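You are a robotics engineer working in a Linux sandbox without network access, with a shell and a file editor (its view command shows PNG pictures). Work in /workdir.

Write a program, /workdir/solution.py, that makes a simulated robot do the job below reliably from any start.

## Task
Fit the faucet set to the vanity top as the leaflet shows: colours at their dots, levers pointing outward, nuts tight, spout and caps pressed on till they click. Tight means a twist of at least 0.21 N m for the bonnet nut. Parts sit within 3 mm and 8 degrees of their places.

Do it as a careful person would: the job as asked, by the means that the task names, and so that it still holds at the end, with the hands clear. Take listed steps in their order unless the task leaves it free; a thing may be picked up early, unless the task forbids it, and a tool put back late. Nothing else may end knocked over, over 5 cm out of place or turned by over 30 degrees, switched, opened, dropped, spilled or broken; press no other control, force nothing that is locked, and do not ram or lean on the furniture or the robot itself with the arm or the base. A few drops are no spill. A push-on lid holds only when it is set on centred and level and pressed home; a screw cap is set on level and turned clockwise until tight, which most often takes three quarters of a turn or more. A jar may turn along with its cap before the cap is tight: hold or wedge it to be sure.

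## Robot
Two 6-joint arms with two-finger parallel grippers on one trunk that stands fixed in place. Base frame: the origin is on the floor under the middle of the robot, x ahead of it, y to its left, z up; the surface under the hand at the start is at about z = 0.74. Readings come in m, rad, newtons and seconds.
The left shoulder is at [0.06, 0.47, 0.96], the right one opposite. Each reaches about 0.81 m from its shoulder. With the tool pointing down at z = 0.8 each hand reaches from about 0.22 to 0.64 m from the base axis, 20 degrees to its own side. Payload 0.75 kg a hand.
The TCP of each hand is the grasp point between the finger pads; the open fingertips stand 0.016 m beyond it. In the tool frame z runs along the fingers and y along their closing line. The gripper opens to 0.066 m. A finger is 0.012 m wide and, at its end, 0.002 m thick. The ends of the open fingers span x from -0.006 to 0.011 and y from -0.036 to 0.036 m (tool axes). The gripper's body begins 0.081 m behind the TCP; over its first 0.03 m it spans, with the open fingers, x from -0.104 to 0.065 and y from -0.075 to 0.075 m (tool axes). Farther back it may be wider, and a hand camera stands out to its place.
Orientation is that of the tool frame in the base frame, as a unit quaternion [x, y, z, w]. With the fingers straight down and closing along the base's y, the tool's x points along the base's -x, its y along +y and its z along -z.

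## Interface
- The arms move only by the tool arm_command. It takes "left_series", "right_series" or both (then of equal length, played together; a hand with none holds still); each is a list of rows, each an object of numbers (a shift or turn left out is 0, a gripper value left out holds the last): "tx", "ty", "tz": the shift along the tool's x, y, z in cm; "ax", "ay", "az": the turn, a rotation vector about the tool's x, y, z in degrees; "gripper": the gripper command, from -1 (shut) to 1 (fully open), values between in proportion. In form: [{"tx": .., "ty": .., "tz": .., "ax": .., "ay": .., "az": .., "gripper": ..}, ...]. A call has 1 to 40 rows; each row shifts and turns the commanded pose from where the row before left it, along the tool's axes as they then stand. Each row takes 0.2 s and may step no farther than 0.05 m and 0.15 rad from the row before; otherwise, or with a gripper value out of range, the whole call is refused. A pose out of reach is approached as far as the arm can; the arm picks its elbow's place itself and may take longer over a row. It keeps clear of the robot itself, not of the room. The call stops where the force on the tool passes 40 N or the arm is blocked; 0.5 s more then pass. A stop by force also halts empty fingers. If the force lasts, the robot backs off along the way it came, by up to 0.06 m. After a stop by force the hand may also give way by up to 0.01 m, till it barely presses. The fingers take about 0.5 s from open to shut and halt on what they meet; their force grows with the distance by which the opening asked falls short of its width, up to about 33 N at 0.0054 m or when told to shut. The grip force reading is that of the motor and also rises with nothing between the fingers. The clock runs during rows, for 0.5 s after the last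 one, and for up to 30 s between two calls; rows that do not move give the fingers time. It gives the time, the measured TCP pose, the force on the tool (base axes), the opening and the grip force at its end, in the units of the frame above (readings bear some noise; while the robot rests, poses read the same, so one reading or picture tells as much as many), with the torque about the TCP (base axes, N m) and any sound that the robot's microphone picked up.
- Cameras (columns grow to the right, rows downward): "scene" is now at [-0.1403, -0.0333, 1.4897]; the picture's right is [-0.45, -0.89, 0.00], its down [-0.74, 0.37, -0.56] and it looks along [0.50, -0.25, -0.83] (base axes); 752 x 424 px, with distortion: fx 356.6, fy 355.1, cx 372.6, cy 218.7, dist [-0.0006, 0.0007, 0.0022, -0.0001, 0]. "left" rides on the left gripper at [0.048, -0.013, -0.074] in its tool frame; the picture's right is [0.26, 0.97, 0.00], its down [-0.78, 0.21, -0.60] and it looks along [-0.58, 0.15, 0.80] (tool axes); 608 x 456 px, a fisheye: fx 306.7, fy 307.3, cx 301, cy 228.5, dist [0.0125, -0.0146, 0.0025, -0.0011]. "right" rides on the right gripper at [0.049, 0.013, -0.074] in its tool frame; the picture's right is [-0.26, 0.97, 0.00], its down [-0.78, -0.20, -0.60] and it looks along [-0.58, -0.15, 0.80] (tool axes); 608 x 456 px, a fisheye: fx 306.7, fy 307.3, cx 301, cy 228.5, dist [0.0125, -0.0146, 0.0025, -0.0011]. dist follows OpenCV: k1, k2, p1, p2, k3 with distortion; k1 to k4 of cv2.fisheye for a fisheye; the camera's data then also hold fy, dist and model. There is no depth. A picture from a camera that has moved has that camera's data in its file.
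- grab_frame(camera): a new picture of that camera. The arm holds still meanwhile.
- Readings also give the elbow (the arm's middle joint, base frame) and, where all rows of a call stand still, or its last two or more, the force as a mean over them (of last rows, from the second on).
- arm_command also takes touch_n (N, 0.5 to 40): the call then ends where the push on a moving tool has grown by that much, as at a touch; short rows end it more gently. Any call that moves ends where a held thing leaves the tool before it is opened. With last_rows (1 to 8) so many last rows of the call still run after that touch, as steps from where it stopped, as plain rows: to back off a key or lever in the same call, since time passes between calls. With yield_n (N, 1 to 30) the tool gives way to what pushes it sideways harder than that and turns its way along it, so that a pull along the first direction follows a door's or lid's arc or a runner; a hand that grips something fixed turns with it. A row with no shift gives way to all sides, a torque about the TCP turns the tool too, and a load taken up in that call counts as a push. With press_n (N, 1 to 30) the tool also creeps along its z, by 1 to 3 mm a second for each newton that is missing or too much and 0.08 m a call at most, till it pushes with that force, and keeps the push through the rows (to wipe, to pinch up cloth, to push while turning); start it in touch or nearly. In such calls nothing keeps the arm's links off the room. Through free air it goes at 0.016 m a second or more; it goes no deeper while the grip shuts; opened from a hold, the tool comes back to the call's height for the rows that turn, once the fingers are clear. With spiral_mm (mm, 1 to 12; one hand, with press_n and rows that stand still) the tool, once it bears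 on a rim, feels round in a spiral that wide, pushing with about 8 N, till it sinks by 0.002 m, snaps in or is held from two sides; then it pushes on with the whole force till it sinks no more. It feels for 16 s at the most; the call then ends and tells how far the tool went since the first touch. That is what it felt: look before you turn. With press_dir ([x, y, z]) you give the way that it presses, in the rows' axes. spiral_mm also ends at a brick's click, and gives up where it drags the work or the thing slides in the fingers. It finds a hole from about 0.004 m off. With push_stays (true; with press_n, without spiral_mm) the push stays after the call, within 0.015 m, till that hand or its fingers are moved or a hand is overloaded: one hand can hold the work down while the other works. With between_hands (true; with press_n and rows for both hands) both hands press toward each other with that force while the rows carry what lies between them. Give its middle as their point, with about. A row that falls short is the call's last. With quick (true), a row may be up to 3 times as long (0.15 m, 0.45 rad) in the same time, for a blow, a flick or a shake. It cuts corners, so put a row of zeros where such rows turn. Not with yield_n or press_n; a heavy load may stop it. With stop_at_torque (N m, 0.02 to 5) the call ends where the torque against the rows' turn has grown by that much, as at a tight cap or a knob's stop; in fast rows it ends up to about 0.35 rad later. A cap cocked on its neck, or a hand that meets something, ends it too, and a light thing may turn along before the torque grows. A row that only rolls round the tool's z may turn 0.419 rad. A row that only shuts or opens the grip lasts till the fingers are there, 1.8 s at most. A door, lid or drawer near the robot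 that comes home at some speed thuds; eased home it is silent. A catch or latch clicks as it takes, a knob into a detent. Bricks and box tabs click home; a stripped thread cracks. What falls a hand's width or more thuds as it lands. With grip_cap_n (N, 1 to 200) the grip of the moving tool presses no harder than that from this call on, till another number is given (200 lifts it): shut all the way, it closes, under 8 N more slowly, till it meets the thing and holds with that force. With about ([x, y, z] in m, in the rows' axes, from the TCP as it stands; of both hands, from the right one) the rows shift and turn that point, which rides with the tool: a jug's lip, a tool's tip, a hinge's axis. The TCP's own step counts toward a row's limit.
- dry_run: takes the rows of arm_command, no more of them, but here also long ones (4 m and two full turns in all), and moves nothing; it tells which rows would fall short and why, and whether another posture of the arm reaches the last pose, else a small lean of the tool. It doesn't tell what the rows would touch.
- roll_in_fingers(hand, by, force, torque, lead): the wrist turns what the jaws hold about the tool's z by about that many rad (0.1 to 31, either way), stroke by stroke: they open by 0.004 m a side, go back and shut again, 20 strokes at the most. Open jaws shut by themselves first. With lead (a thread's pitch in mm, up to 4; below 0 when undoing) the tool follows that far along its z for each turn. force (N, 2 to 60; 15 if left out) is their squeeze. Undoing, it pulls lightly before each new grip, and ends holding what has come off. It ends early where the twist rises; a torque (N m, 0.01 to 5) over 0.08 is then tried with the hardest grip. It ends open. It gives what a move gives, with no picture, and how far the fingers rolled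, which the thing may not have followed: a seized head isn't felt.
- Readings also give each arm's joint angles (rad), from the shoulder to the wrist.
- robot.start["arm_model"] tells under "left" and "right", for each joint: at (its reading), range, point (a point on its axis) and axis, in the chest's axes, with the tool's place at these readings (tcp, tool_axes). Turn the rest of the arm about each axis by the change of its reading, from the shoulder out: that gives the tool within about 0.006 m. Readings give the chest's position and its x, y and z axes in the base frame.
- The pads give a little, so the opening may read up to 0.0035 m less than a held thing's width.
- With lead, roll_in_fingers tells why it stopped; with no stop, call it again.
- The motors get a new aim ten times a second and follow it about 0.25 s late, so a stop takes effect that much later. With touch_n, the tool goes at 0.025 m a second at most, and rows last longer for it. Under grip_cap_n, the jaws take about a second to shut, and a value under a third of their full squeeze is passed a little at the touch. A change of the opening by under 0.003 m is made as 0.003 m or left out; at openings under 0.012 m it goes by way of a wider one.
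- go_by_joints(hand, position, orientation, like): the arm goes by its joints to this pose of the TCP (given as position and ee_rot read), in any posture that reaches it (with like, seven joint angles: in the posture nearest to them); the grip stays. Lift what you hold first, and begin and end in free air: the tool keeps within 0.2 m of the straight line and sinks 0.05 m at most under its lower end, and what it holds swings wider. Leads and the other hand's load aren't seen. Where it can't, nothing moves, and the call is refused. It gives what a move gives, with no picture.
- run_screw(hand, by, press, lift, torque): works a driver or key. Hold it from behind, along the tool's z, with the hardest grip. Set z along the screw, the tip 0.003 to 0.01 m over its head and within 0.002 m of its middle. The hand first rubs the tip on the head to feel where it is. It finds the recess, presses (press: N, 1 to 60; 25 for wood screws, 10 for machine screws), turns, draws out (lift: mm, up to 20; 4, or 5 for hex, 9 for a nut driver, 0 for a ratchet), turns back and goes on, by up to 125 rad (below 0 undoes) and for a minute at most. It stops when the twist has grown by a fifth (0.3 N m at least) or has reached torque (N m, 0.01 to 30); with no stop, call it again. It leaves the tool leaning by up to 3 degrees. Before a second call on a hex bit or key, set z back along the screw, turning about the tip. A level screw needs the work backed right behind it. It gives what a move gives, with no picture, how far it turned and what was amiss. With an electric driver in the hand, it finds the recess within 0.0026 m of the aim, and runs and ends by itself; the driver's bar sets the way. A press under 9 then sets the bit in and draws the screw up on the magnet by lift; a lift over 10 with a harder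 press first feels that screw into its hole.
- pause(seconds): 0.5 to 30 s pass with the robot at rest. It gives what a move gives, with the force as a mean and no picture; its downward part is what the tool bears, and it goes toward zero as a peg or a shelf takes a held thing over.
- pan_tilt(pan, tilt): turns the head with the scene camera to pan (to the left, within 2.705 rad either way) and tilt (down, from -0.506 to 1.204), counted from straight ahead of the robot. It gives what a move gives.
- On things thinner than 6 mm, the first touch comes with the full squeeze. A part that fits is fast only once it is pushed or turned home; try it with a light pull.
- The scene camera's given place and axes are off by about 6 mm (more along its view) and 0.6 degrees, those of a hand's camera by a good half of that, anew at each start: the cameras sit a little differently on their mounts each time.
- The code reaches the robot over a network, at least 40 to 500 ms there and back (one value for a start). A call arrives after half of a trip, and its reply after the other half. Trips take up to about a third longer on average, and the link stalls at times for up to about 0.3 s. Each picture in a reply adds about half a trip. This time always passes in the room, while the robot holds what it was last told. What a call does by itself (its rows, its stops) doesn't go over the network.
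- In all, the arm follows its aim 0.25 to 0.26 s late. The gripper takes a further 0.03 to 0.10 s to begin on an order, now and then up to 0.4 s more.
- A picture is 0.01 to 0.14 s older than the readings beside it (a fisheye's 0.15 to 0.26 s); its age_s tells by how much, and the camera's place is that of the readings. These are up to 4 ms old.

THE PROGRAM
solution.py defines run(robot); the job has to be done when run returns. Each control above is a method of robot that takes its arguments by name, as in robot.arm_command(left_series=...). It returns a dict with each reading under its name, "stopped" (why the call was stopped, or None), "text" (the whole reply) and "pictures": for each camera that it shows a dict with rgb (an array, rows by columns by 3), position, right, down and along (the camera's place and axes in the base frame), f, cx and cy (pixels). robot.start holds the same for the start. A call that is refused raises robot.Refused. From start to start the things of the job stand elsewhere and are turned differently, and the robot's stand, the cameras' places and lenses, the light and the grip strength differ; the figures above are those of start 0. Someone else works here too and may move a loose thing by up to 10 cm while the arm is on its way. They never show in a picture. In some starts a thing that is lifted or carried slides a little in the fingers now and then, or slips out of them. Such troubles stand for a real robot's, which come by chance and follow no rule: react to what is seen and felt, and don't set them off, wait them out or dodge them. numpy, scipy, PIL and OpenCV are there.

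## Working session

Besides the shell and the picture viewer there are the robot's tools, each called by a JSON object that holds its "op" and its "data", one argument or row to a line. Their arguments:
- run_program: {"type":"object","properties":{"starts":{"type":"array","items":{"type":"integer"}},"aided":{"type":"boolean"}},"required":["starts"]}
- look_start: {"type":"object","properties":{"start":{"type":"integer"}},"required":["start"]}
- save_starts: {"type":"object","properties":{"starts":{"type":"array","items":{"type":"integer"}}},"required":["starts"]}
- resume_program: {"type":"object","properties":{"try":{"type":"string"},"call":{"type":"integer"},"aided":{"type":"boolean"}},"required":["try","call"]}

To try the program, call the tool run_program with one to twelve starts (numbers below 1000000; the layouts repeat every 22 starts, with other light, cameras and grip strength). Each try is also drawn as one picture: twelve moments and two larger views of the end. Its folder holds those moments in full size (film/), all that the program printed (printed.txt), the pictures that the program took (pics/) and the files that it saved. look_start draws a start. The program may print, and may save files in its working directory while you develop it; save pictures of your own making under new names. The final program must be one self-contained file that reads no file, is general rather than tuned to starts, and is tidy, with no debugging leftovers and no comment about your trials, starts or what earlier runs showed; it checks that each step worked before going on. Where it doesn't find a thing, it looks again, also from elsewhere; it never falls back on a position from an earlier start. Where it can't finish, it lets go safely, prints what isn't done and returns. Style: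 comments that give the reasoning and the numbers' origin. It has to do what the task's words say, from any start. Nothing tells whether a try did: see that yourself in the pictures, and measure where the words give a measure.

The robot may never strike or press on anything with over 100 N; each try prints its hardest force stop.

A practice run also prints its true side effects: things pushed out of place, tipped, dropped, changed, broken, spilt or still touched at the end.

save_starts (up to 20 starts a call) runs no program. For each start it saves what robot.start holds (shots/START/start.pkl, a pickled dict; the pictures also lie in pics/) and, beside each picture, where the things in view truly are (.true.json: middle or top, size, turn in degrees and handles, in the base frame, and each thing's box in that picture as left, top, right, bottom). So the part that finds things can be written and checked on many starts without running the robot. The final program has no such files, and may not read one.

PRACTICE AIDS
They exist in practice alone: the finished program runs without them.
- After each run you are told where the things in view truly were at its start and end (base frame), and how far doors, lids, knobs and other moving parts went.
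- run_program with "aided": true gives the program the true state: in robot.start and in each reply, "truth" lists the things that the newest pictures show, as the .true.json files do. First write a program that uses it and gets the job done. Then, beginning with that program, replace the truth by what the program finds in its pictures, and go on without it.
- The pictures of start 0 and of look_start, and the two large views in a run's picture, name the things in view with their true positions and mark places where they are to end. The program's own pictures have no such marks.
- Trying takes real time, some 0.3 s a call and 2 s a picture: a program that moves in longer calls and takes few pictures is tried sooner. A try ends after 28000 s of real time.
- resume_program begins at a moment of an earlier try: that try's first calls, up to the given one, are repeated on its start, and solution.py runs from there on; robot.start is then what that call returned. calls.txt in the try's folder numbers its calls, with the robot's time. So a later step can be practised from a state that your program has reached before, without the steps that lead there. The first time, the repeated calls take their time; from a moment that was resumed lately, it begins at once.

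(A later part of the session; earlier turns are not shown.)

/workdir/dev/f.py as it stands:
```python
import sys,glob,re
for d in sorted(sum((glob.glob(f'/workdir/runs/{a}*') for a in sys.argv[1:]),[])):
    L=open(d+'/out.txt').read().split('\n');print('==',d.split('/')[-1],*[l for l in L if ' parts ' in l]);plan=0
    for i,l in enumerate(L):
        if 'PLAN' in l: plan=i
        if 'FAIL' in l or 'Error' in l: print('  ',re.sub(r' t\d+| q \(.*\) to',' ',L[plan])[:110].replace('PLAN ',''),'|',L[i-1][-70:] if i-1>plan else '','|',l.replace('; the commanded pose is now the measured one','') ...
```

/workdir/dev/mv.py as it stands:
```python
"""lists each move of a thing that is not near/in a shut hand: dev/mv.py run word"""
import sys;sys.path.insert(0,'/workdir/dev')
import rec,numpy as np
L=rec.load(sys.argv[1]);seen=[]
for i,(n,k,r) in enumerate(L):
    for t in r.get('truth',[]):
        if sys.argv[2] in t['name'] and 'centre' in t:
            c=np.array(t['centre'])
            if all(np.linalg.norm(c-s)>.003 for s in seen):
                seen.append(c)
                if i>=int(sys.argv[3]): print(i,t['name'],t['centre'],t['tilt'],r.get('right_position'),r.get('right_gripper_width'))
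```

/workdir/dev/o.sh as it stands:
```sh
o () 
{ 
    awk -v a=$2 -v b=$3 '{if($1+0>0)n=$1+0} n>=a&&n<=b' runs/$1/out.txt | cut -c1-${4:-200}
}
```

{"op": "run_program", "data": {
  "starts": [132,133,134,135,138,139,140,141,142,143,144,145],
  "aided": true
}}

```text
start 132: the program ran to its end; ended at 571 s after 303 calls; force stops 0; side effects: fs nut1 is still touched; picture: runs/038_start132/film.png
truly, at the start (base frame, m): red-banded cartridge middle [0.458, -0.014, 0.782], turned -122.0 degrees; handle bell middle [0.362, 0.064, 0.763], turned -74.0 degrees; faucet lever middle [0.528, -0.6, 0.766], turned -97.0 degrees; blue-banded cartridge middle [0.522, 0.088, 0.782], turned -122.0 degrees; handle bell middle [0.34, -0.662, 0.763], turned -75.0 degrees; faucet lever middle [0.607, -0.61, 0.766], turned -97.0 degrees; base ring middle [0.238, -0.037, 0.744], turned -73.0 degrees; base ring middle [0.23, 0.096, 0.744], turned -101.0 degrees; seal sleeve middle [0.294, 0.074, 0.749], turned -76.0 degrees; lift pin middle [0.49, 0.037, 0.79], turned -122.0 degrees; drain stopper middle [0.342, -0.769, 0.762], turned -77.0 degrees; bonnet nut middle [0.362, -0.069, 0.749], turned -70.0 degrees; red index cap middle [0.235, -0.691, 0.747], turned -88.0 degrees; blue index cap middle [0.334, 0.164, 0.747], turned -57.0 degrees; faucet spout middle [0.557, -0.704, 0.829], turned -97.0 degrees; drilled block middle [0.49, 0.037, 0.754], turned -122.0 degrees
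truly, at the end (base frame, m): red-banded cartridge middle [0.428, -0.198, 0.867], turned -137.0 degrees; handle bell middle [0.362, 0.064, 0.763], turned -74.0 degrees; faucet lever middle [0.528, -0.6, 0.766], turned -97.0 degrees; blue-banded cartridge middle [0.427, -0.402, 0.867], turned 164.0 degrees; handle bell middle [0.34, -0.662, 0.763], turned -75.0 degrees; faucet lever middle [0.607, -0.61, 0.766], turned -97.0 degrees; base ring middle [0.238, -0.037, 0.744], turned -73.0 degrees; base ring middle [0.294, -0.549, 0.744], turned -91.0 degrees; base ring middle [0.23, 0.096, 0.744], turned -101.0 degrees; seal sleeve middle [0.294, 0.074, 0.749], turned -76.0 degrees; lift pin middle [0.489, 0.036, 0.79], turned -122.0 degrees; bonnet nut middle [0.428, -0.198, 0.853], turned -162.0 degrees; bonnet nut middle [0.251, -0.567, 0.783], turned -108.0 degrees; blue index cap middle [0.334, 0.164, 0.747], turned -57.0 degrees; faucet spout middle [0.557, -0.704, 0.829], turned -97.0 degrees; peg board middle [0.562, -0.645, 0.766], turned -97.0 degrees

start 133: the program ran to its end; ended at 730 s after 252 calls; force stops 0; side effects: none; picture: runs/038_start133/film.png
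truly, at the start (base frame, m): red-banded cartridge middle [0.632, 0.121, 0.782], turned -81.0 degrees; handle bell middle [0.512, 0.147, 0.763], turned -93.0 degrees; faucet lever middle [0.553, -0.499, 0.766], turned -90.0 degrees; blue-banded cartridge middle [0.613, 0.24, 0.782], turned -81.0 degrees; handle bell middle [0.412, -0.563, 0.763], turned -75.0 degrees; faucet lever middle [0.633, -0.499, 0.766], turned -90.0 degrees; base ring middle [0.404, 0.098, 0.744], turned -89.0 degrees; base ring middle [0.402, 0.199, 0.744], turned -74.0 degrees; seal sleeve middle [0.3, 0.152, 0.749], turned -99.0 degrees; lift pin middle [0.623, 0.18, 0.79], turned -81.0 degrees; drain stopper middle [0.44, -0.685, 0.762], turned -57.0 degrees; bonnet nut middle [0.511, 0.053, 0.749], turned -118.0 degrees; red index cap middle [0.398, -0.629, 0.747], turned -93.0 degrees; blue index cap middle [0.498, 0.281, 0.747], turned -94.0 degrees; faucet spout middle [0.596, -0.599, 0.829], turned -90.0 degrees; drilled block middle [0.623, 0.18, 0.754], turned -81.0 degrees
truly, at the end (base frame, m): red-banded cartridge middle [0.527, -0.099, 0.867], turned 74.0 degrees; handle bell middle [0.512, 0.147, 0.763], turned -93.0 degrees; faucet lever middle [0.553, -0.499, 0.766], turned -90.0 degrees; blue-banded cartridge middle [0.778, 0.365, 0.749], turned -122.0 degrees; handle bell middle [0.412, -0.563, 0.763], turned -75.0 degrees; faucet lever middle [0.633, -0.499, 0.766], turned -90.0 degrees; base ring middle [0.404, 0.098, 0.744], turned -89.0 degrees; base ring middle [0.377, -0.462, 0.744], turned -89.0 degrees; base ring middle [0.402, 0.199, 0.744], turned -74.0 degrees; seal sleeve middle [0.3, 0.152, 0.749], turned -99.0 degrees; lift pin middle [0.622, 0.181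, 0.79], turned -81.0 degrees; drain stopper middle [0.44, -0.685, 0.762], turned -57.0 degrees; bonnet nut middle [0.511, 0.053, 0.749], turned -118.0 degrees; red index cap middle [0.398, -0.629, 0.747], turned -93.0 degrees; blue index cap middle [0.498, 0.281, 0.747], turned -94.0 degrees; faucet spout middle [0.596, -0.599, 0.829], turned -90.0 degrees

start 134: the program ran to its end; ended at 2388 s after 1267 calls; force stops 0; side effects: none; picture: runs/038_start134/film.png
truly, at the start (base frame, m): red-banded cartridge middle [0.591, 0.159, 0.782], turned -96.0 degrees; handle bell middle [0.485, 0.221, 0.763], turned -115.0 degrees; faucet lever middle [0.537, -0.482, 0.766], turned -64.0 degrees; blue-banded cartridge middle [0.603, 0.278, 0.782], turned -96.0 degrees; handle bell middle [0.351, -0.522, 0.763], turned -95.0 degrees; faucet lever middle [0.609, -0.446, 0.766], turned -64.0 degrees; base ring middle [0.302, 0.107, 0.744], turned -103.0 degrees; base ring middle [0.398, -0.407, 0.744], turned -107.0 degrees; base ring middle [0.322, 0.25, 0.744], turned -88.0 degrees; seal sleeve middle [0.394, 0.144, 0.749], turned -53.0 degrees; lift pin middle [0.597, 0.219, 0.79], turned -96.0 degrees; drain stopper middle [0.334, -0.603, 0.762], turned -122.0 degrees; bonnet nut middle [0.42, 0.086, 0.749], turned -94.0 degrees; red index cap middle [0.355, -0.466, 0.747], turned -76.0 degrees; bonnet nut middle [0.42, -0.48, 0.749], turned -67.0 degrees; blue index cap middle [0.49, 0.286, 0.747], turned -96.0 degrees
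truly, at the end (base frame, m): handle bell middle [0.477, -0.049, 0.856], turned -157.0 degrees; faucet lever middle [0.478, -0.282, 0.887], turned -90.0 degrees; handle bell middle [0.478, -0.252, 0.856], turned -46.0 degrees; faucet lever middle [0.477, -0.019, 0.887], turned 92.0 degrees; base ring middle [0.478, -0.048, 0.829], turned -89.0 degrees; base ring middle [0.479, -0.251, 0.829], turned 15.0 degrees; base ring middle [0.478, -0.15, 0.829], turned -137.0 degrees; lift pin middle [0.517, -0.149, 0.869], turned 164.0 degrees; drain stopper middle [0.359, -0.15, 0.77], turned -62.0 degrees; red index cap middle [0.478, -0.049, 0.902], turned -106.0 degrees; blue index cap middle [0.478, -0.251, 0.902], turned -164.0 degrees; faucet spout middle [0.44, -0.15, 0.904], turned -91.0 degrees; peg board middle [0.588, -0.5, 0.766], turned -63.0 degrees

start 135: the program ran to its end; ended at 1973 s after 1033 calls; force stops 1, the hardest at 40 N; side effects: none; picture: runs/038_start135/film.png
truly, at the start (base frame, m): red-banded cartridge middle [0.567, 0.038, 0.782], turned -117.0 degrees; handle bell middle [0.484, 0.054, 0.763], turned -87.0 degrees; faucet lever middle [0.526, -0.668, 0.766], turned -78.0 degrees; blue-banded cartridge middle [0.621, 0.146, 0.782], turned -117.0 degrees; handle bell middle [0.393, -0.672, 0.763], turned -64.0 degrees; faucet lever middle [0.604, -0.651, 0.766], turned -78.0 degrees; base ring middle [0.39, -0.035, 0.744], turned -92.0 degrees; base ring middle [0.371, -0.583, 0.744], turned -76.0 degrees; base ring middle [0.394, 0.091, 0.744], turned -92.0 degrees; seal sleeve middle [0.317, -0.078, 0.749], turned -108.0 degrees; lift pin middle [0.594, 0.092, 0.79], turned -117.0 degrees; drain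 stopper middle [0.442, -0.755, 0.762], turned -100.0 degrees; bonnet nut middle [0.464, -0.031, 0.749], turned -106.0 degrees; red index cap middle [0.293, -0.67, 0.747], turned -70.0 degrees; bonnet nut middle [0.476, -0.554, 0.749], turned -106.0 degrees; blue index cap middle [0.453, 0.158, 0.747], turned -113.0 degrees
truly, at the end (base frame, m): handle bell middle [0.528, -0.199, 0.856], turned -86.0 degrees; faucet lever middle [0.528, -0.432, 0.887], turned -89.0 degrees; handle bell middle [0.528, -0.402, 0.856], turned -19.0 degrees; faucet lever middle [0.527, -0.169, 0.887], turned 91.0 degrees; base ring middle [0.528, -0.199, 0.829], turned -62.0 degrees; base ring middle [0.528, -0.402, 0.829], turned -1.0 degrees; base ring middle [0.527, -0.301, 0.829], turned -123.0 degrees; seal sleeve middle [0.528, -0.301, 0.839], turned 150.0 degrees; lift pin middle [0.566, -0.299, 0.869], turned 0.0 degrees; drain stopper middle [0.41, -0.301, 0.77], turned -25.0 degrees; red index cap middle [0.527, -0.199, 0.902], turned -10.0 degrees; blue index cap middle [0.527, -0.402, 0.902], turned -174.0 degrees; faucet spout middle [0.49, -0.3, 0.904], turned -90.0 degrees

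start 138: the program ran to its end; ended at 1853 s after 989 calls; force stops 0; side effects: none; picture: runs/038_start138/film.png
truly, at the start (base frame, m): red-banded cartridge middle [0.563, 0.031, 0.782], turned -67.0 degrees; handle bell middle [0.412, 0.129, 0.763], turned -85.0 degrees; faucet lever middle [0.479, -0.512, 0.766], turned -102.0 degrees; blue-banded cartridge middle [0.517, 0.141, 0.782], turned -67.0 degrees; handle bell middle [0.348, -0.618, 0.763], turned -107.0 degrees; faucet lever middle [0.557, -0.528, 0.766], turned -102.0 degrees; base ring middle [0.327, 0.053, 0.744], turned -107.0 degrees; base ring middle [0.296, -0.53, 0.744], turned -92.0 degrees; base ring middle [0.312, 0.144, 0.744], turned -90.0 degrees; seal sleeve middle [0.247, 0.024, 0.749], turned -93.0 degrees; lift pin middle [0.54, 0.086, 0.79], turned -67.0 degrees; drain stopper middle [0.333, -0.716, 0.762], turned -95.0 degrees; bonnet nut middle [0.423, -0.003, 0.749], turned -126.0 degrees; red index cap middle [0.241, -0.636, 0.747], turned -75.0 degrees; blue index cap middle [0.426, 0.056, 0.747], turned -62.0 degrees; faucet spout middle [0.499, -0.618, 0.829], turned -102.0 degrees
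truly, at the end (base frame, m): red-banded cartridge middle [0.478, -0.149, 0.867], turned 134.0 degrees; handle bell middle [0.478, -0.148, 0.856], turned -100.0 degrees; faucet lever middle [0.478, -0.119, 0.887], turned 89.0 degrees; blue-banded cartridge middle [0.478, -0.352, 0.867], turned -150.0 degrees; handle bell middle [0.478, -0.351, 0.856], turned -47.0 degrees; faucet lever middle [0.478, -0.382, 0.887], turned -89.0 degrees; base ring middle [0.479, -0.148, 0.829], turned -122.0 degrees; base ring middle [0.478, -0.352, 0.829], turned -17.0 degrees; base ring middle [0.479, -0.249, 0.829], turned -135.0 degrees; seal sleeve middle [0.478, -0.249, 0.839], turned -107.0 degrees; lift pin middle [0.517, -0.25, 0.869], turned 1.0 degrees; drain stopper middle [0.36, -0.25, 0.77], turned -20.0 degrees; red index cap middle [0.478, -0.149, 0.902], turned 33.0 degrees; blue index cap middle [0.478, -0.352, 0.902], turned -110.0 degrees; faucet spout middle [0.44, -0.25, 0.904], turned -90.0 degrees; peg board middle [0.509, -0.559, 0.766], turned -102.0 degrees

start 139: the program ran to its end; ended at 2402 s after 1522 calls; force stops 0; side effects: none; picture: runs/038_start139/film.png
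truly, at the start (base frame, m): red-banded cartridge middle [0.609, 0.134, 0.782], turned -88.0 degrees; handle bell middle [0.415, 0.198, 0.763], turned -107.0 degrees; faucet lever middle [0.498, -0.487, 0.766], turned -92.0 degrees; blue-banded cartridge middle [0.604, 0.254, 0.782], turned -88.0 degrees; handle bell middle [0.371, -0.517, 0.763], turned -102.0 degrees; faucet lever middle [0.577, -0.49, 0.766], turned -92.0 degrees; base ring middle [0.313, 0.112, 0.744], turned -79.0 degrees; base ring middle [0.256, -0.413, 0.744], turned -109.0 degrees; base ring middle [0.321, 0.266, 0.744], turned -108.0 degrees; seal sleeve middle [0.24, 0.153, 0.749], turned -74.0 degrees; lift pin middle [0.607, 0.194, 0.79], turned -88.0 degrees; drain stopper middle [0.417, -0.6, 0.762], turned -65.0 degrees; bonnet nut middle [0.491, 0.168, 0.749], turned -78.0 degrees; red index cap middle [0.328, -0.448, 0.747], turned -58.0 degrees; bonnet nut middle [0.409, -0.403, 0.749], turned -101.0 degrees; blue index cap middle [0.407, 0.271, 0.747], turned -79.0 degrees
truly, at the end (base frame, m): handle bell middle [0.478, -0.048, 0.856], turned -150.0 degrees; faucet lever middle [0.477, -0.019, 0.887], turned 90.0 degrees; handle bell middle [0.478, -0.252, 0.856], turned -74.0 degrees; faucet lever middle [0.478, -0.282, 0.887], turned -89.0 degrees; base ring middle [0.478, -0.048, 0.829], turned -60.0 degrees; base ring middle [0.479, -0.252, 0.829], turned -138.0 degrees; base ring middle [0.478, -0.151, 0.829], turned -166.0 degrees; seal sleeve middle [0.479, -0.15, 0.839], turned -89.0 degrees; lift pin middle [0.518, -0.15, 0.869], turned 136.0 degrees; drain stopper middle [0.361, -0.15, 0.77], turned -6.0 degrees; red index cap middle [0.478, -0.049, 0.902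], turned -89.0 degrees; blue index cap middle [0.478, -0.252, 0.902], turned -137.0 degrees; faucet spout middle [0.44, -0.151, 0.904], turned -89.0 degrees; peg board middle [0.535, -0.528, 0.766], turned -92.0 degrees

start 140: the program ran to its end; ended at 1798 s after 973 calls; force stops 0; side effects: none; picture: runs/038_start140/film.png
truly, at the start (base frame, m): red-banded cartridge middle [0.55, -0.039, 0.782], turned -95.0 degrees; handle bell middle [0.428, 0.101, 0.763], turned -97.0 degrees; faucet lever middle [0.446, -0.621, 0.766], turned -67.0 degrees; blue-banded cartridge middle [0.562, 0.081, 0.782], turned -95.0 degrees; handle bell middle [0.298, -0.667, 0.763], turned -95.0 degrees; faucet lever middle [0.52, -0.59, 0.766], turned -67.0 degrees; base ring middle [0.308, -0.053, 0.744], turned -64.0 degrees; base ring middle [0.229, -0.54, 0.744], turned -103.0 degrees; base ring middle [0.265, 0.113, 0.744], turned -115.0 degrees; seal sleeve middle [0.25, 0.034, 0.749], turned -67.0 degrees; lift pin middle [0.556, 0.021, 0.79], turned -95.0 degrees; drain stopper middle [0.355, -0.738, 0.762], turned -67.0 degrees; bonnet nut middle [0.368, 0.032, 0.749], turned -115.0 degrees; red index cap middle [0.212, -0.631, 0.747], turned -104.0 degrees; bonnet nut middle [0.339, -0.564, 0.749], turned -111.0 degrees; blue index cap middle [0.449, 0.043, 0.747], turned -58.0 degrees
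truly, at the end (base frame, m): red-banded cartridge middle [0.428, -0.198, 0.867], turned -105.0 degrees; handle bell middle [0.428, -0.198, 0.856], turned -129.0 degrees; faucet lever middle [0.428, -0.431, 0.887], turned -91.0 degrees; handle bell middle [0.429, -0.401, 0.856], turned -35.0 degrees; faucet lever middle [0.428, -0.168, 0.887], turned 89.0 degrees; base ring middle [0.429, -0.198, 0.829], turned -110.0 degrees; base ring middle [0.429, -0.401, 0.829], turned 80.0 degrees; base ring middle [0.428, -0.3, 0.829], turned -174.0 degrees; seal sleeve middle [0.428, -0.3, 0.839], turned -38.0 degrees; lift pin middle [0.467, -0.301, 0.869], turned -135.0 degrees; drain stopper middle [0.31, -0.299, 0.77], turned 7.0 degrees; bonnet nut middle [0.428, -0.198, 0.853], turned -13.0 degrees; red index cap middle [0.428, -0.198, 0.902], turned 107.0 degrees; blue index cap middle [0.428, -0.401, 0.902], turned -88.0 degrees; faucet spout middle [0.39, -0.3, 0.904], turned -90.0 degrees; peg board middle [0.497, -0.642, 0.766], turned -67.0 degrees

start 141: the program ran to its end; ended at 1790 s after 982 calls; force stops 0; side effects: none; picture: runs/038_start141/film.png
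truly, at the start (base frame, m): red-banded cartridge middle [0.546, 0.054, 0.782], turned -83.0 degrees; handle bell middle [0.445, 0.12, 0.763], turned -111.0 degrees; faucet lever middle [0.464, -0.568, 0.766], turned -101.0 degrees; blue-banded cartridge middle [0.531, 0.173, 0.782], turned -83.0 degrees; handle bell middle [0.363, -0.614, 0.763], turned -91.0 degrees; faucet lever middle [0.543, -0.584, 0.766], turned -101.0 degrees; base ring middle [0.278, 0.013, 0.744], turned -126.0 degrees; base ring middle [0.279, -0.569, 0.744], turned -91.0 degrees; base ring middle [0.298, 0.143, 0.744], turned -70.0 degrees; seal sleeve middle [0.363, 0.059, 0.749], turned -67.0 degrees; lift pin middle [0.539, 0.114, 0.79], turned -83.0 degrees; drain stopper middle [0.318, -0.689, 0.762], turned -84.0 degrees; bonnet nut middle [0.463, -0.004, 0.749], turned -79.0 degrees; bonnet nut middle [0.274, -0.479, 0.749], turned -76.0 degrees; blue index cap middle [0.38, 0.106, 0.747], turned -114.0 degrees; faucet spout middle [0.487, -0.674, 0.829], turned -101.0 degrees
truly, at the end (base frame, m): handle bell middle [0.478, -0.148, 0.856], turned -155.0 degrees; faucet lever middle [0.478, -0.119, 0.887], turned 90.0 degrees; handle bell middle [0.478, -0.352, 0.856], turned -90.0 degrees; faucet lever middle [0.477, -0.381, 0.887], turned -90.0 degrees; base ring middle [0.478, -0.149, 0.829], turned 118.0 degrees; base ring middle [0.479, -0.352, 0.829], turned -47.0 degrees; base ring middle [0.478, -0.25, 0.829], turned -113.0 degrees; seal sleeve middle [0.478, -0.25, 0.839], turned -68.0 degrees; lift pin middle [0.516, -0.249, 0.869], turned -162.0 degrees; drain stopper middle [0.361, -0.25, 0.77], turned -5.0 degrees; red index cap middle [0.478, -0.149,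 0.902], turned -72.0 degrees; blue index cap middle [0.478, -0.351, 0.902], turned -152.0 degrees; faucet spout middle [0.44, -0.25, 0.904], turned -90.0 degrees; peg board middle [0.496, -0.615, 0.766], turned -101.0 degrees

start 142: the program ran to its end; ended at 1914 s after 970 calls; force stops 0; side effects: none; picture: runs/038_start142/film.png
truly, at the start (base frame, m): red-banded cartridge middle [0.53, -0.006, 0.782], turned -118.0 degrees; handle bell middle [0.414, 0.122, 0.763], turned -62.0 degrees; faucet lever middle [0.483, -0.589, 0.766], turned -81.0 degrees; blue-banded cartridge middle [0.586, 0.1, 0.782], turned -118.0 degrees; handle bell middle [0.381, -0.597, 0.763], turned -77.0 degrees; faucet lever middle [0.562, -0.576, 0.766], turned -81.0 degrees; base ring middle [0.296, -0.003, 0.744], turned -97.0 degrees; base ring middle [0.28, -0.511, 0.744], turned -96.0 degrees; base ring middle [0.306, 0.142, 0.744], turned -94.0 degrees; seal sleeve middle [0.276, 0.082, 0.749], turned -100.0 degrees; lift pin middle [0.558, 0.047, 0.79], turned -118.0 degrees; drain stopper middle [0.363, -0.689, 0.762], turned -82.0 degrees; bonnet nut middle [0.407, 0.039, 0.749], turned -101.0 degrees; red index cap middle [0.322, -0.591, 0.747], turned -93.0 degrees; blue index cap middle [0.46, 0.187, 0.747], turned -109.0 degrees; faucet spout middle [0.54, -0.681, 0.829], turned -81.0 degrees
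truly, at the end (base frame, m): handle bell middle [0.478, -0.148, 0.856], turned -92.0 degrees; faucet lever middle [0.479, -0.382, 0.887], turned -88.0 degrees; handle bell middle [0.478, -0.351, 0.856], turned -32.0 degrees; faucet lever middle [0.477, -0.119, 0.887], turned 90.0 degrees; base ring middle [0.478, -0.148, 0.829], turned 127.0 degrees; base ring middle [0.478, -0.352, 0.829], turned 8.0 degrees; base ring middle [0.479, -0.25, 0.829], turned -138.0 degrees; lift pin middle [0.517, -0.249, 0.869], turned -150.0 degrees; drain stopper middle [0.36, -0.25, 0.77], turned -7.0 degrees; red index cap middle [0.478, -0.149, 0.902], turned -33.0 degrees; blue index cap middle [0.478, -0.352, 0.902], turned 178.0 degrees; faucet spout middle [0.44, -0.25, 0.904], turned -89.0 degrees; peg board middle [0.529, -0.621, 0.766], turned -82.0 degrees

start 143: the program ran to its end; ended at 2006 s after 970 calls; force stops 0; side effects: none; picture: runs/038_start143/film.png
truly, at the start (base frame, m): red-banded cartridge middle [0.512, -0.014, 0.782], turned -106.0 degrees; handle bell middle [0.406, 0.049, 0.763], turned -90.0 degrees; faucet lever middle [0.447, -0.575, 0.766], turned -84.0 degrees; blue-banded cartridge middle [0.546, 0.101, 0.782], turned -106.0 degrees; handle bell middle [0.307, -0.657, 0.763], turned -97.0 degrees; faucet lever middle [0.526, -0.567, 0.766], turned -84.0 degrees; base ring middle [0.287, -0.063, 0.744], turned -71.0 degrees; base ring middle [0.246, -0.542, 0.744], turned -98.0 degrees; base ring middle [0.245, 0.11, 0.744], turned -69.0 degrees; seal sleeve middle [0.283, 0.026, 0.749], turned -99.0 degrees; lift pin middle [0.529, 0.044, 0.79], turned -106.0 degrees; drain stopper middle [0.295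, -0.745, 0.762], turned -70.0 degrees; bonnet nut middle [0.431, -0.041, 0.749], turned -96.0 degrees; red index cap middle [0.228, -0.642, 0.747], turned -63.0 degrees; bonnet nut middle [0.346, -0.561, 0.749], turned -120.0 degrees; blue index cap middle [0.313, 0.177, 0.747], turned -70.0 degrees
truly, at the end (base frame, m): handle bell middle [0.429, -0.198, 0.856], turned -105.0 degrees; faucet lever middle [0.428, -0.169, 0.887], turned 91.0 degrees; handle bell middle [0.429, -0.402, 0.856], turned -52.0 degrees; faucet lever middle [0.429, -0.432, 0.887], turned -89.0 degrees; base ring middle [0.429, -0.198, 0.829], turned -132.0 degrees; base ring middle [0.429, -0.402, 0.829], turned 138.0 degrees; base ring middle [0.428, -0.3, 0.829], turned -170.0 degrees; lift pin middle [0.466, -0.299, 0.869], turned -104.0 degrees; drain stopper middle [0.31, -0.3, 0.77], turned 5.0 degrees; red index cap middle [0.428, -0.199, 0.902], turned 42.0 degrees; blue index cap middle [0.428, -0.402, 0.902], turned -129.0 degrees; faucet spout middle [0.39, -0.3, 0.904], turned -90.0 degrees; peg board middle [0.492, -0.61, 0.766], turned -85.0 degrees

start 144: the program ran to its end; ended at 1615 s after 893 calls; force stops 0; side effects: none; picture: runs/038_start144/film.png
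truly, at the start (base frame, m): red-banded cartridge middle [0.565, -0.164, 0.782], turned -81.0 degrees; handle bell middle [0.446, 0.003, 0.763], turned -108.0 degrees; faucet lever middle [0.477, -0.632, 0.766], turned -86.0 degrees; blue-banded cartridge middle [0.547, -0.045, 0.782], turned -81.0 degrees; handle bell middle [0.38, -0.724, 0.763], turned -94.0 degrees; faucet lever middle [0.557, -0.627, 0.766], turned -86.0 degrees; base ring middle [0.372, -0.09, 0.744], turned -59.0 degrees; base ring middle [0.259, -0.59, 0.744], turned -69.0 degrees; base ring middle [0.33, 0.017, 0.744], turned -67.0 degrees; seal sleeve middle [0.255, -0.048, 0.749], turned -120.0 degrees; lift pin middle [0.556, -0.105, 0.79], turned -81.0 degrees; drain stopper middle [0.425, -0.826, 0.762], turned -75.0 degrees; bonnet nut middle [0.46, -0.103, 0.749], turned -67.0 degrees; red index cap middle [0.249, -0.686, 0.747], turned -78.0 degrees; bonnet nut middle [0.36, -0.633, 0.749], turned -100.0 degrees; blue index cap middle [0.392, 0.117, 0.747], turned -88.0 degrees
truly, at the end (base frame, m): red-banded cartridge middle [0.477, -0.249, 0.867], turned -62.0 degrees; handle bell middle [0.478, -0.249, 0.856], turned -125.0 degrees; faucet lever middle [0.477, -0.219, 0.887], turned 90.0 degrees; blue-banded cartridge middle [0.478, -0.452, 0.867], turned -105.0 degrees; handle bell middle [0.478, -0.451, 0.856], turned -49.0 degrees; faucet lever middle [0.478, -0.481, 0.887], turned -90.0 degrees; base ring middle [0.479, -0.248, 0.829], turned -119.0 degrees; base ring middle [0.478, -0.452, 0.829], turned 5.0 degrees; base ring middle [0.477, -0.35, 0.829], turned -113.0 degrees; seal sleeve middle [0.478, -0.35, 0.839], turned -105.0 degrees; lift pin middle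 [0.516, -0.349, 0.869], turned -75.0 degrees; drain stopper middle [0.359, -0.35, 0.77], turned -2.0 degrees; bonnet nut middle [0.478, -0.248, 0.853], turned 37.0 degrees; red index cap middle [0.477, -0.249, 0.902], turned -4.0 degrees; blue index cap middle [0.478, -0.452, 0.902], turned -148.0 degrees; faucet spout middle [0.44, -0.35, 0.904], turned -90.0 degrees

start 145: the program ran to its end; ended at 2131 s after 1094 calls; force stops 0; side effects: none; picture: runs/038_start145/film.png
truly, at the start (base frame, m): red-banded cartridge middle [0.541, 0.033, 0.782], turned -116.0 degrees; handle bell middle [0.434, 0.126, 0.763], turned -87.0 degrees; faucet lever middle [0.572, -0.541, 0.766], turned -87.0 degrees; blue-banded cartridge middle [0.594, 0.141, 0.782], turned -116.0 degrees; handle bell middle [0.446, -0.618, 0.763], turned -69.0 degrees; faucet lever middle [0.652, -0.536, 0.766], turned -87.0 degrees; base ring middle [0.367, 0.041, 0.744], turned -112.0 degrees; base ring middle [0.292, 0.151, 0.744], turned -70.0 degrees; seal sleeve middle [0.279, -0.006, 0.749], turned -88.0 degrees; lift pin middle [0.568, 0.087, 0.79], turned -116.0 degrees; drain stopper middle [0.255, -0.674, 0.762], turned -95.0 degrees; bonnet nut middle [0.455, 0.022, 0.749], turned -93.0 degrees; red index cap middle [0.354, -0.631, 0.747], turned -76.0 degrees; bonnet nut middle [0.433, -0.524, 0.749], turned -114.0 degrees; blue index cap middle [0.359, 0.214, 0.747], turned -110.0 degrees; faucet spout middle [0.619, -0.638, 0.829], turned -87.0 degrees
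truly, at the end (base frame, m): handle bell middle [0.479, -0.148, 0.856], turned -100.0 degrees; faucet lever middle [0.478, -0.118, 0.887], turned 90.0 degrees; handle bell middle [0.478, -0.351, 0.856], turned -8.0 degrees; faucet lever middle [0.478, -0.381, 0.887], turned -89.0 degrees; base ring middle [0.478, -0.149, 0.829], turned -111.0 degrees; base ring middle [0.479, -0.351, 0.829], turned -179.0 degrees; base ring middle [0.478, -0.249, 0.829], turned -134.0 degrees; lift pin middle [0.517, -0.25, 0.869], turned 178.0 degrees; drain stopper middle [0.36, -0.249, 0.77], turned -21.0 degrees; red index cap middle [0.478, -0.148, 0.902], turned -15.0 degrees; blue index cap middle [0.478, -0.351, 0.902], turned -155.0 degrees; faucet spout middle [0.44, -0.25, 0.904], turned -89.0 degrees
```

```bash
cd /workdir; python3 dev/f.py 038 | cut -c1-230
```

```text
== 038_start132 19 parts [ 0.42 -0.3   0.83]
   291 bonnet nut (203 -528 740) cost (11.7)  right g4 tilt 55/5  (333 -128 825) | 300   ease (1.7 -1.6 -1.8)1 302   shut 31.5 of 32.2 7.9 | 303  the right hand finds no free way
   303 bonnet nut (243 -565 773) cost (3.1)  right g4 tilt 55/0  (333 -128 825) |  | 303  the right hand finds no free way
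   303 bonnet nut (243 -565 773) cost (3.1)  right g4 tilt 55/0  (333 -128 825) |  | 303  the right hand finds no free way
   303 bonnet nut (243 -565 773) cost (3.1)  right g4 tilt 55/0  (333 -128 825) |  | 303  the right hand finds no free way
   303 bonnet nut (243 -565 773) cost (3.1)  right g4 tilt 55/0  (333 -128 825) |  | 303  the right hand finds no free way
   303 bonnet nut (243 -565 773) cost (3.1)  right g4 tilt 55/0  (333 -128 825) |  | 303  the right hand finds no free way
   303 bonnet nut (243 -565 773) cost (3.1)  right g4 tilt 55/0  (333 -128 825) |  | 303  the right hand finds no free way
   303 bonnet nut (243 -565 773) cost (3.1)  right g4 tilt 55/0  (333 -128 825) |   File "/workdir/src/m_job.py", line 421, in persist |     trace('FAIL', trouble)
   303 bonnet nut (243 -565 773) cost (3.1)  right g4 tilt 55/0  (333 -128 825) |   File "<string>", line 15, in trace | RuntimeError: too many: the right hand finds no free way
== 038_start133 19 parts [ 0.52 -0.2   0.83]
   99 blue cartridge (612 236 746) cost (2.0)  left g0 tilt 16/0  (264 68 740) | 109   ease (-0.3 -0.2 -0.2)2 111   shut 11.6 of 13.0 12.4 | 114  the blue cartridge slipped out of the fingers
   99 blue cartridge (612 236 746) cost (2.0)  left g0 tilt 16/0  (264 68 740) | 230 -806 752 84) 0.00/0.29(232 -782 752 84) 0.00/0.29(238 -642 749 97) | 184  the blue cartridge is nowhere to be seen
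   99 blue cartridge (612 236 746) cost (2.0)  left g0 tilt 16/0  (264 68 740) |   File "/workdir/src/m_job.py", line 421, in persist |     trace('FAIL', trouble)
   99 blue cartridge (612 236 746) cost (2.0)  left g0 tilt 16/0  (264 68 740) |   File "<string>", line 15, in trace | RuntimeError: too many: the blue cartridge is nowhere to be seen
== 038_start134 19 parts [ 0.48 -0.14  0.83]
   733 base ring (299 25 825) cost (0.3)  right g0 tilt 0/0  (480 -145 825) | 743   ease (0.2 0.9 0.7)1 746   shut 51.2 of 52.8 3.1 | 747  the base ring slipped out of the fingers
== 038_start135 19 parts [ 0.53 -0.3   0.83]
   991 spout (622 -749 758) cost (0.9)  right g0 tilt 24/0  (526 -299 837) | 1001   ease (0.3 -0.6 -0.2)1 1003   shut 26.9 of 27.0 33.0 | 1006  the right in row 7 (right hand): the force on the tool passed its limit at 40 N (the r
== 038_start138 19 parts [ 0.47 -0.25  0.83]
   684 handle bell (343 -619 740) cost (0.2)  right g0 tilt 0/0  (474 -351 833) | 693   ease (-0.5 -0.5 -0.5)1 696   shut 42.6 of 42.5 14.4 | 697  the handle bell slipped out of the fingers
== 038_start139 19 parts [ 0.48 -0.16  0.83]
   66 red cartridge (313 174 740) cost (1.4)  right g0 tilt 32/0  (480 -57 830) |  173   lower 2 free 2.9 max 0.9 (0.4 0.7 22.2)3 (0.7 0.6 22.2)4 | 173  the red cartridge does not go on
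   173 red cartridge (481 -56 853) cost (0.3)  right g0 tilt 26/-0  (480 -57 830) |  263   lower 1 free 3.1 max 3.1 (2.3 2.1 24.6)3 | 263  the red cartridge does not go on
   263 red cartridge (483 -55 855) cost (0.3)  right g0 tilt 27/-0  (480 -57 830) |  354   lower 1 free 3.3 max 0.3 (0.2 0.2 25.5)3 | 354  the red cartridge does not go on
   354 red cartridge (481 -57 856) cost (0.4)  right g0 tilt 31/0  (480 -57 830) | r 4 free 0.8 max 1.6 (-1.5 -0.4 13.2)2 (-0.9 -0.3 9.7)3 (0.2 0.6 8.1)5 | 455  the red cartridge has jammed
== 038_start140 19 parts [ 0.43 -0.3   0.83]
   130 bonnet nut (367 32 740) cost (0.4)  right g0 tilt 8/0  (427 -199 849) | 133   sight bonnet nut 0.05/1.00 (5.7 2.4 0.0) | 133  the bonnet nut is not where it was
== 038_start141 19 parts [ 0.47 -0.25  0.83]
== 038_start142 19 parts [ 0.48 -0.25  0.83]
== 038_start143 19 parts [ 0.43 -0.3   0.83]
== 038_start144 19 parts [ 0.47 -0.36  0.83]
== 038_start145 19 parts [ 0.48 -0.25  0.83]
   579 base ring (295 153 740) cost (1.9)  left g0 tilt 0/0  (312 51 740) | 588   ease (-1.1 1.4 0.4)1 591   shut 52.4 of 52.8 4.4 | 593  the base ring slipped out of the fingers
   648 seal sleeve (283 -5 740) cost (0.4)  right g0 tilt 0/0  (483 -249 830) | 651   sight seal sleeve 0.13/1.00 (-0.9 -7.9 0.0) | 651  the seal sleeve is not where it was
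   1015   ease (-0.5 -0.1 0.5)1 1015 lift pin (312 21 854) cost (3.6)  right g0 tilt 24/0  (522 -249 825) | 1023   ease (-0.4 -0.3 0.4)1 1025   shut 12.0 of 13.0 12.2 | 1027  the left hand cannot reach
```

```bash
cd /workdir; . dev/o.sh; o 038_start132 291 303 170 | head -9; grep -h "PLAN bonnet nut (2.. -5" runs/033_start110/out.txt runs/032_start66/out.txt | cut -c1-150; python3 dev/mv.py 038_start133 blue-b 105 | head -8 | cut -c1-120; o 038_start133 111 128 170;  o 038_start139 37 112 170
```

```text
291   vanity 0.61/0.21 (0.1 -0.0 0.2)
291   sight bonnet nut 0.76/1.00 (0.0 0.7 -0.6)
291   sits (0.1 0.5 -0.6) (0.8 0.1 -0.0)
291   done bonnet nut | cartridge (428 -198 867) t0 y-137.0; nut (428 -198 853) t0 y-162.0
291 PLAN bonnet nut (203 -528 740) cost (11.7) t49 right g4 tilt 55/5 q (-0.6 0.7 2.2 0.2 1.2 -3.0) (0.9 0.3 2.4 -0.2 -0.6 0.2) to (333 -128 825)
294   sight bonnet nut 0.62/1.00 (-1.0 1.7 0.2)
300   ease (1.7 -1.6 -1.8)1 302   shut 31.5 of 32.2 7.9
303   FAIL the right hand finds no free way
Trying again, as the right hand finds no free way.
283 PLAN bonnet nut (204 -528 740) cost (inf) t51 
283 PLAN bonnet nut (204 -528 740) cost (11.7) t55 right g4 tilt 55/5 q (-0.6 0.7 2.2 0.2 1.2 -3.0) (1.0 0.3 2.5 -0.0 -0.6 0.1) to (303 -129 825)
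289 PLAN bonnet nut (203 -529 740) cost (inf) t49 
289 PLAN bonnet nut (203 -529 740) cost (11.7) t53 right g4 tilt 55/5 q (-0.6 0.7 2.2 0.2 1.2 -3.0) (1.0 0.2 2.5 -0.0 -0.6 0.1) to (302 -128 825)
112 blue-banded cartridge [0.612, 0.24, 0.811] 0 [0.3027, -0.4648, 1.08] 0.0659
113 blue-banded cartridge [0.613, 0.241, 0.817] 0 [0.3026, -0.4648, 1.08] 0.0659
114 blue-banded cartridge [0.744, 0.347, 0.749] 98 [0.3025, -0.4648, 1.08] 0.0659
115 blue-banded cartridge [0.778, 0.365, 0.749] 98 [0.3025, -0.4648, 1.0801] 0.0659
114   FAIL the blue cartridge slipped out of the fingers
Trying again, as the blue cartridge slipped out of the fingers.
119   vanity 0.00/0.00 (-0.0 0.0 0.0)
121   vanity 0.00/0.00 (-0.0 0.0 -0.0)
123   vanity 0.67/0.98 (-0.7 0.0 0.3)
123   hunt blue cartridge 0.00/0.28(610 236 782 0) 0.00/0.29(629 107 778 97) 0.00/0.26(610 236 787 0)
125   vanity 0.65/0.98 (-0.3 0.1 0.1)
127   vanity 0.00/0.00 (0.0 0.0 0.0)
37   leaflet (52.4) (134.8 19.0 -85.0) (2.4)
37 PLAN red cartridge (613 125 745) cost (5.0) t32 left g0 tilt -40/0 q (-0.6 0.9 1.3 0.7 0.5 2.3) (-0.7 0.8 1.3 -0.3 1.6 -0.3) to (313 173 740)
42   sight red cartridge 0.60/1.00 (1.0 -0.2 -0.2)
48   ease (-1.9 0.8 -2.2)1 (0.1 0.4 0.6)2 54   shut 11.5 of 13.0 11.7
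57   hand 0.66/0.49 (2.9 0.1 10.7) d (-0.4 0.1 -0.3) rot (0.2 0.3 0.6) w11.5
57   vanity 0.00/0.00 (0.0 -0.0 0.0)
61   ease (-1.7 1.4 -1.4)1  66   lower 3 free 0.7 max 2.2 (-1.7 1.4 2.6)1 (-0.1 0.3 -0.5)1 (-0.3 0.5 -1.0)4
66 PLAN red cartridge (313 174 740) cost (1.4) t33 right g0 tilt 32/0 q (1.2 1.1 0.8 0.2 0.7 -0.2) (0.8 0.6 1.5 0.1 0.6 -0.0) to (480 -57 830)
70   sight red cartridge 0.67/1.00 (4.6 8.4 -0.0)
76   ease (0.4 -0.4 -1.8)-0 78   shut 11.5 of 13.0 13.2
81   hand 0.67/0.81 (5.1 -0.5 9.5) d (-0.4 -0.5 -0.6) rot (-0.5 0.4 0.9) w11.5
81   vanity 0.30/0.48 (0.1 0.4 0.6)
85   ease (1.4 -0.2 -0.4)1  89   lower 4 free 0.7 max 1.7 (1.6 -0.0 25.1)1 (1.6 0.0 25.1)2 (1.6 0.4 25.0)4
89   wiggle (1.7 0.6 25.1)5 (1.3 0.3 25.1)2 (1.1 0.1 25.0)5 (1.3 0.1 24.9)3 (1.2 0.2 24.9)3 (1.2 0.2 24.9)2 
 96   lower 1 free 3.9 max 1.4 (1.3 0.3 24.9)4
96   wiggle (1.5 0.7 24.8)2 (1.2 -0.3 24.4)3 (1.2 -0.3 24.4)4 (1.0 -0.4 24.3)5 (1.0 -0.1 24.3)4 (1.0 -0.0 24.3)4 
 103   lower 1 free 3.5 max 1.4 (1.3 0.2 24.2)4
103   wiggle (1.4 0.2 24.2)4 (-0.2 -1.1 23.6)5 (-0.2 -1.0 23.6)4 (1.0 0.3 23.4)4 (2.3 1.7 23.4)2 (-0.4 1.5 22.7)1 
```

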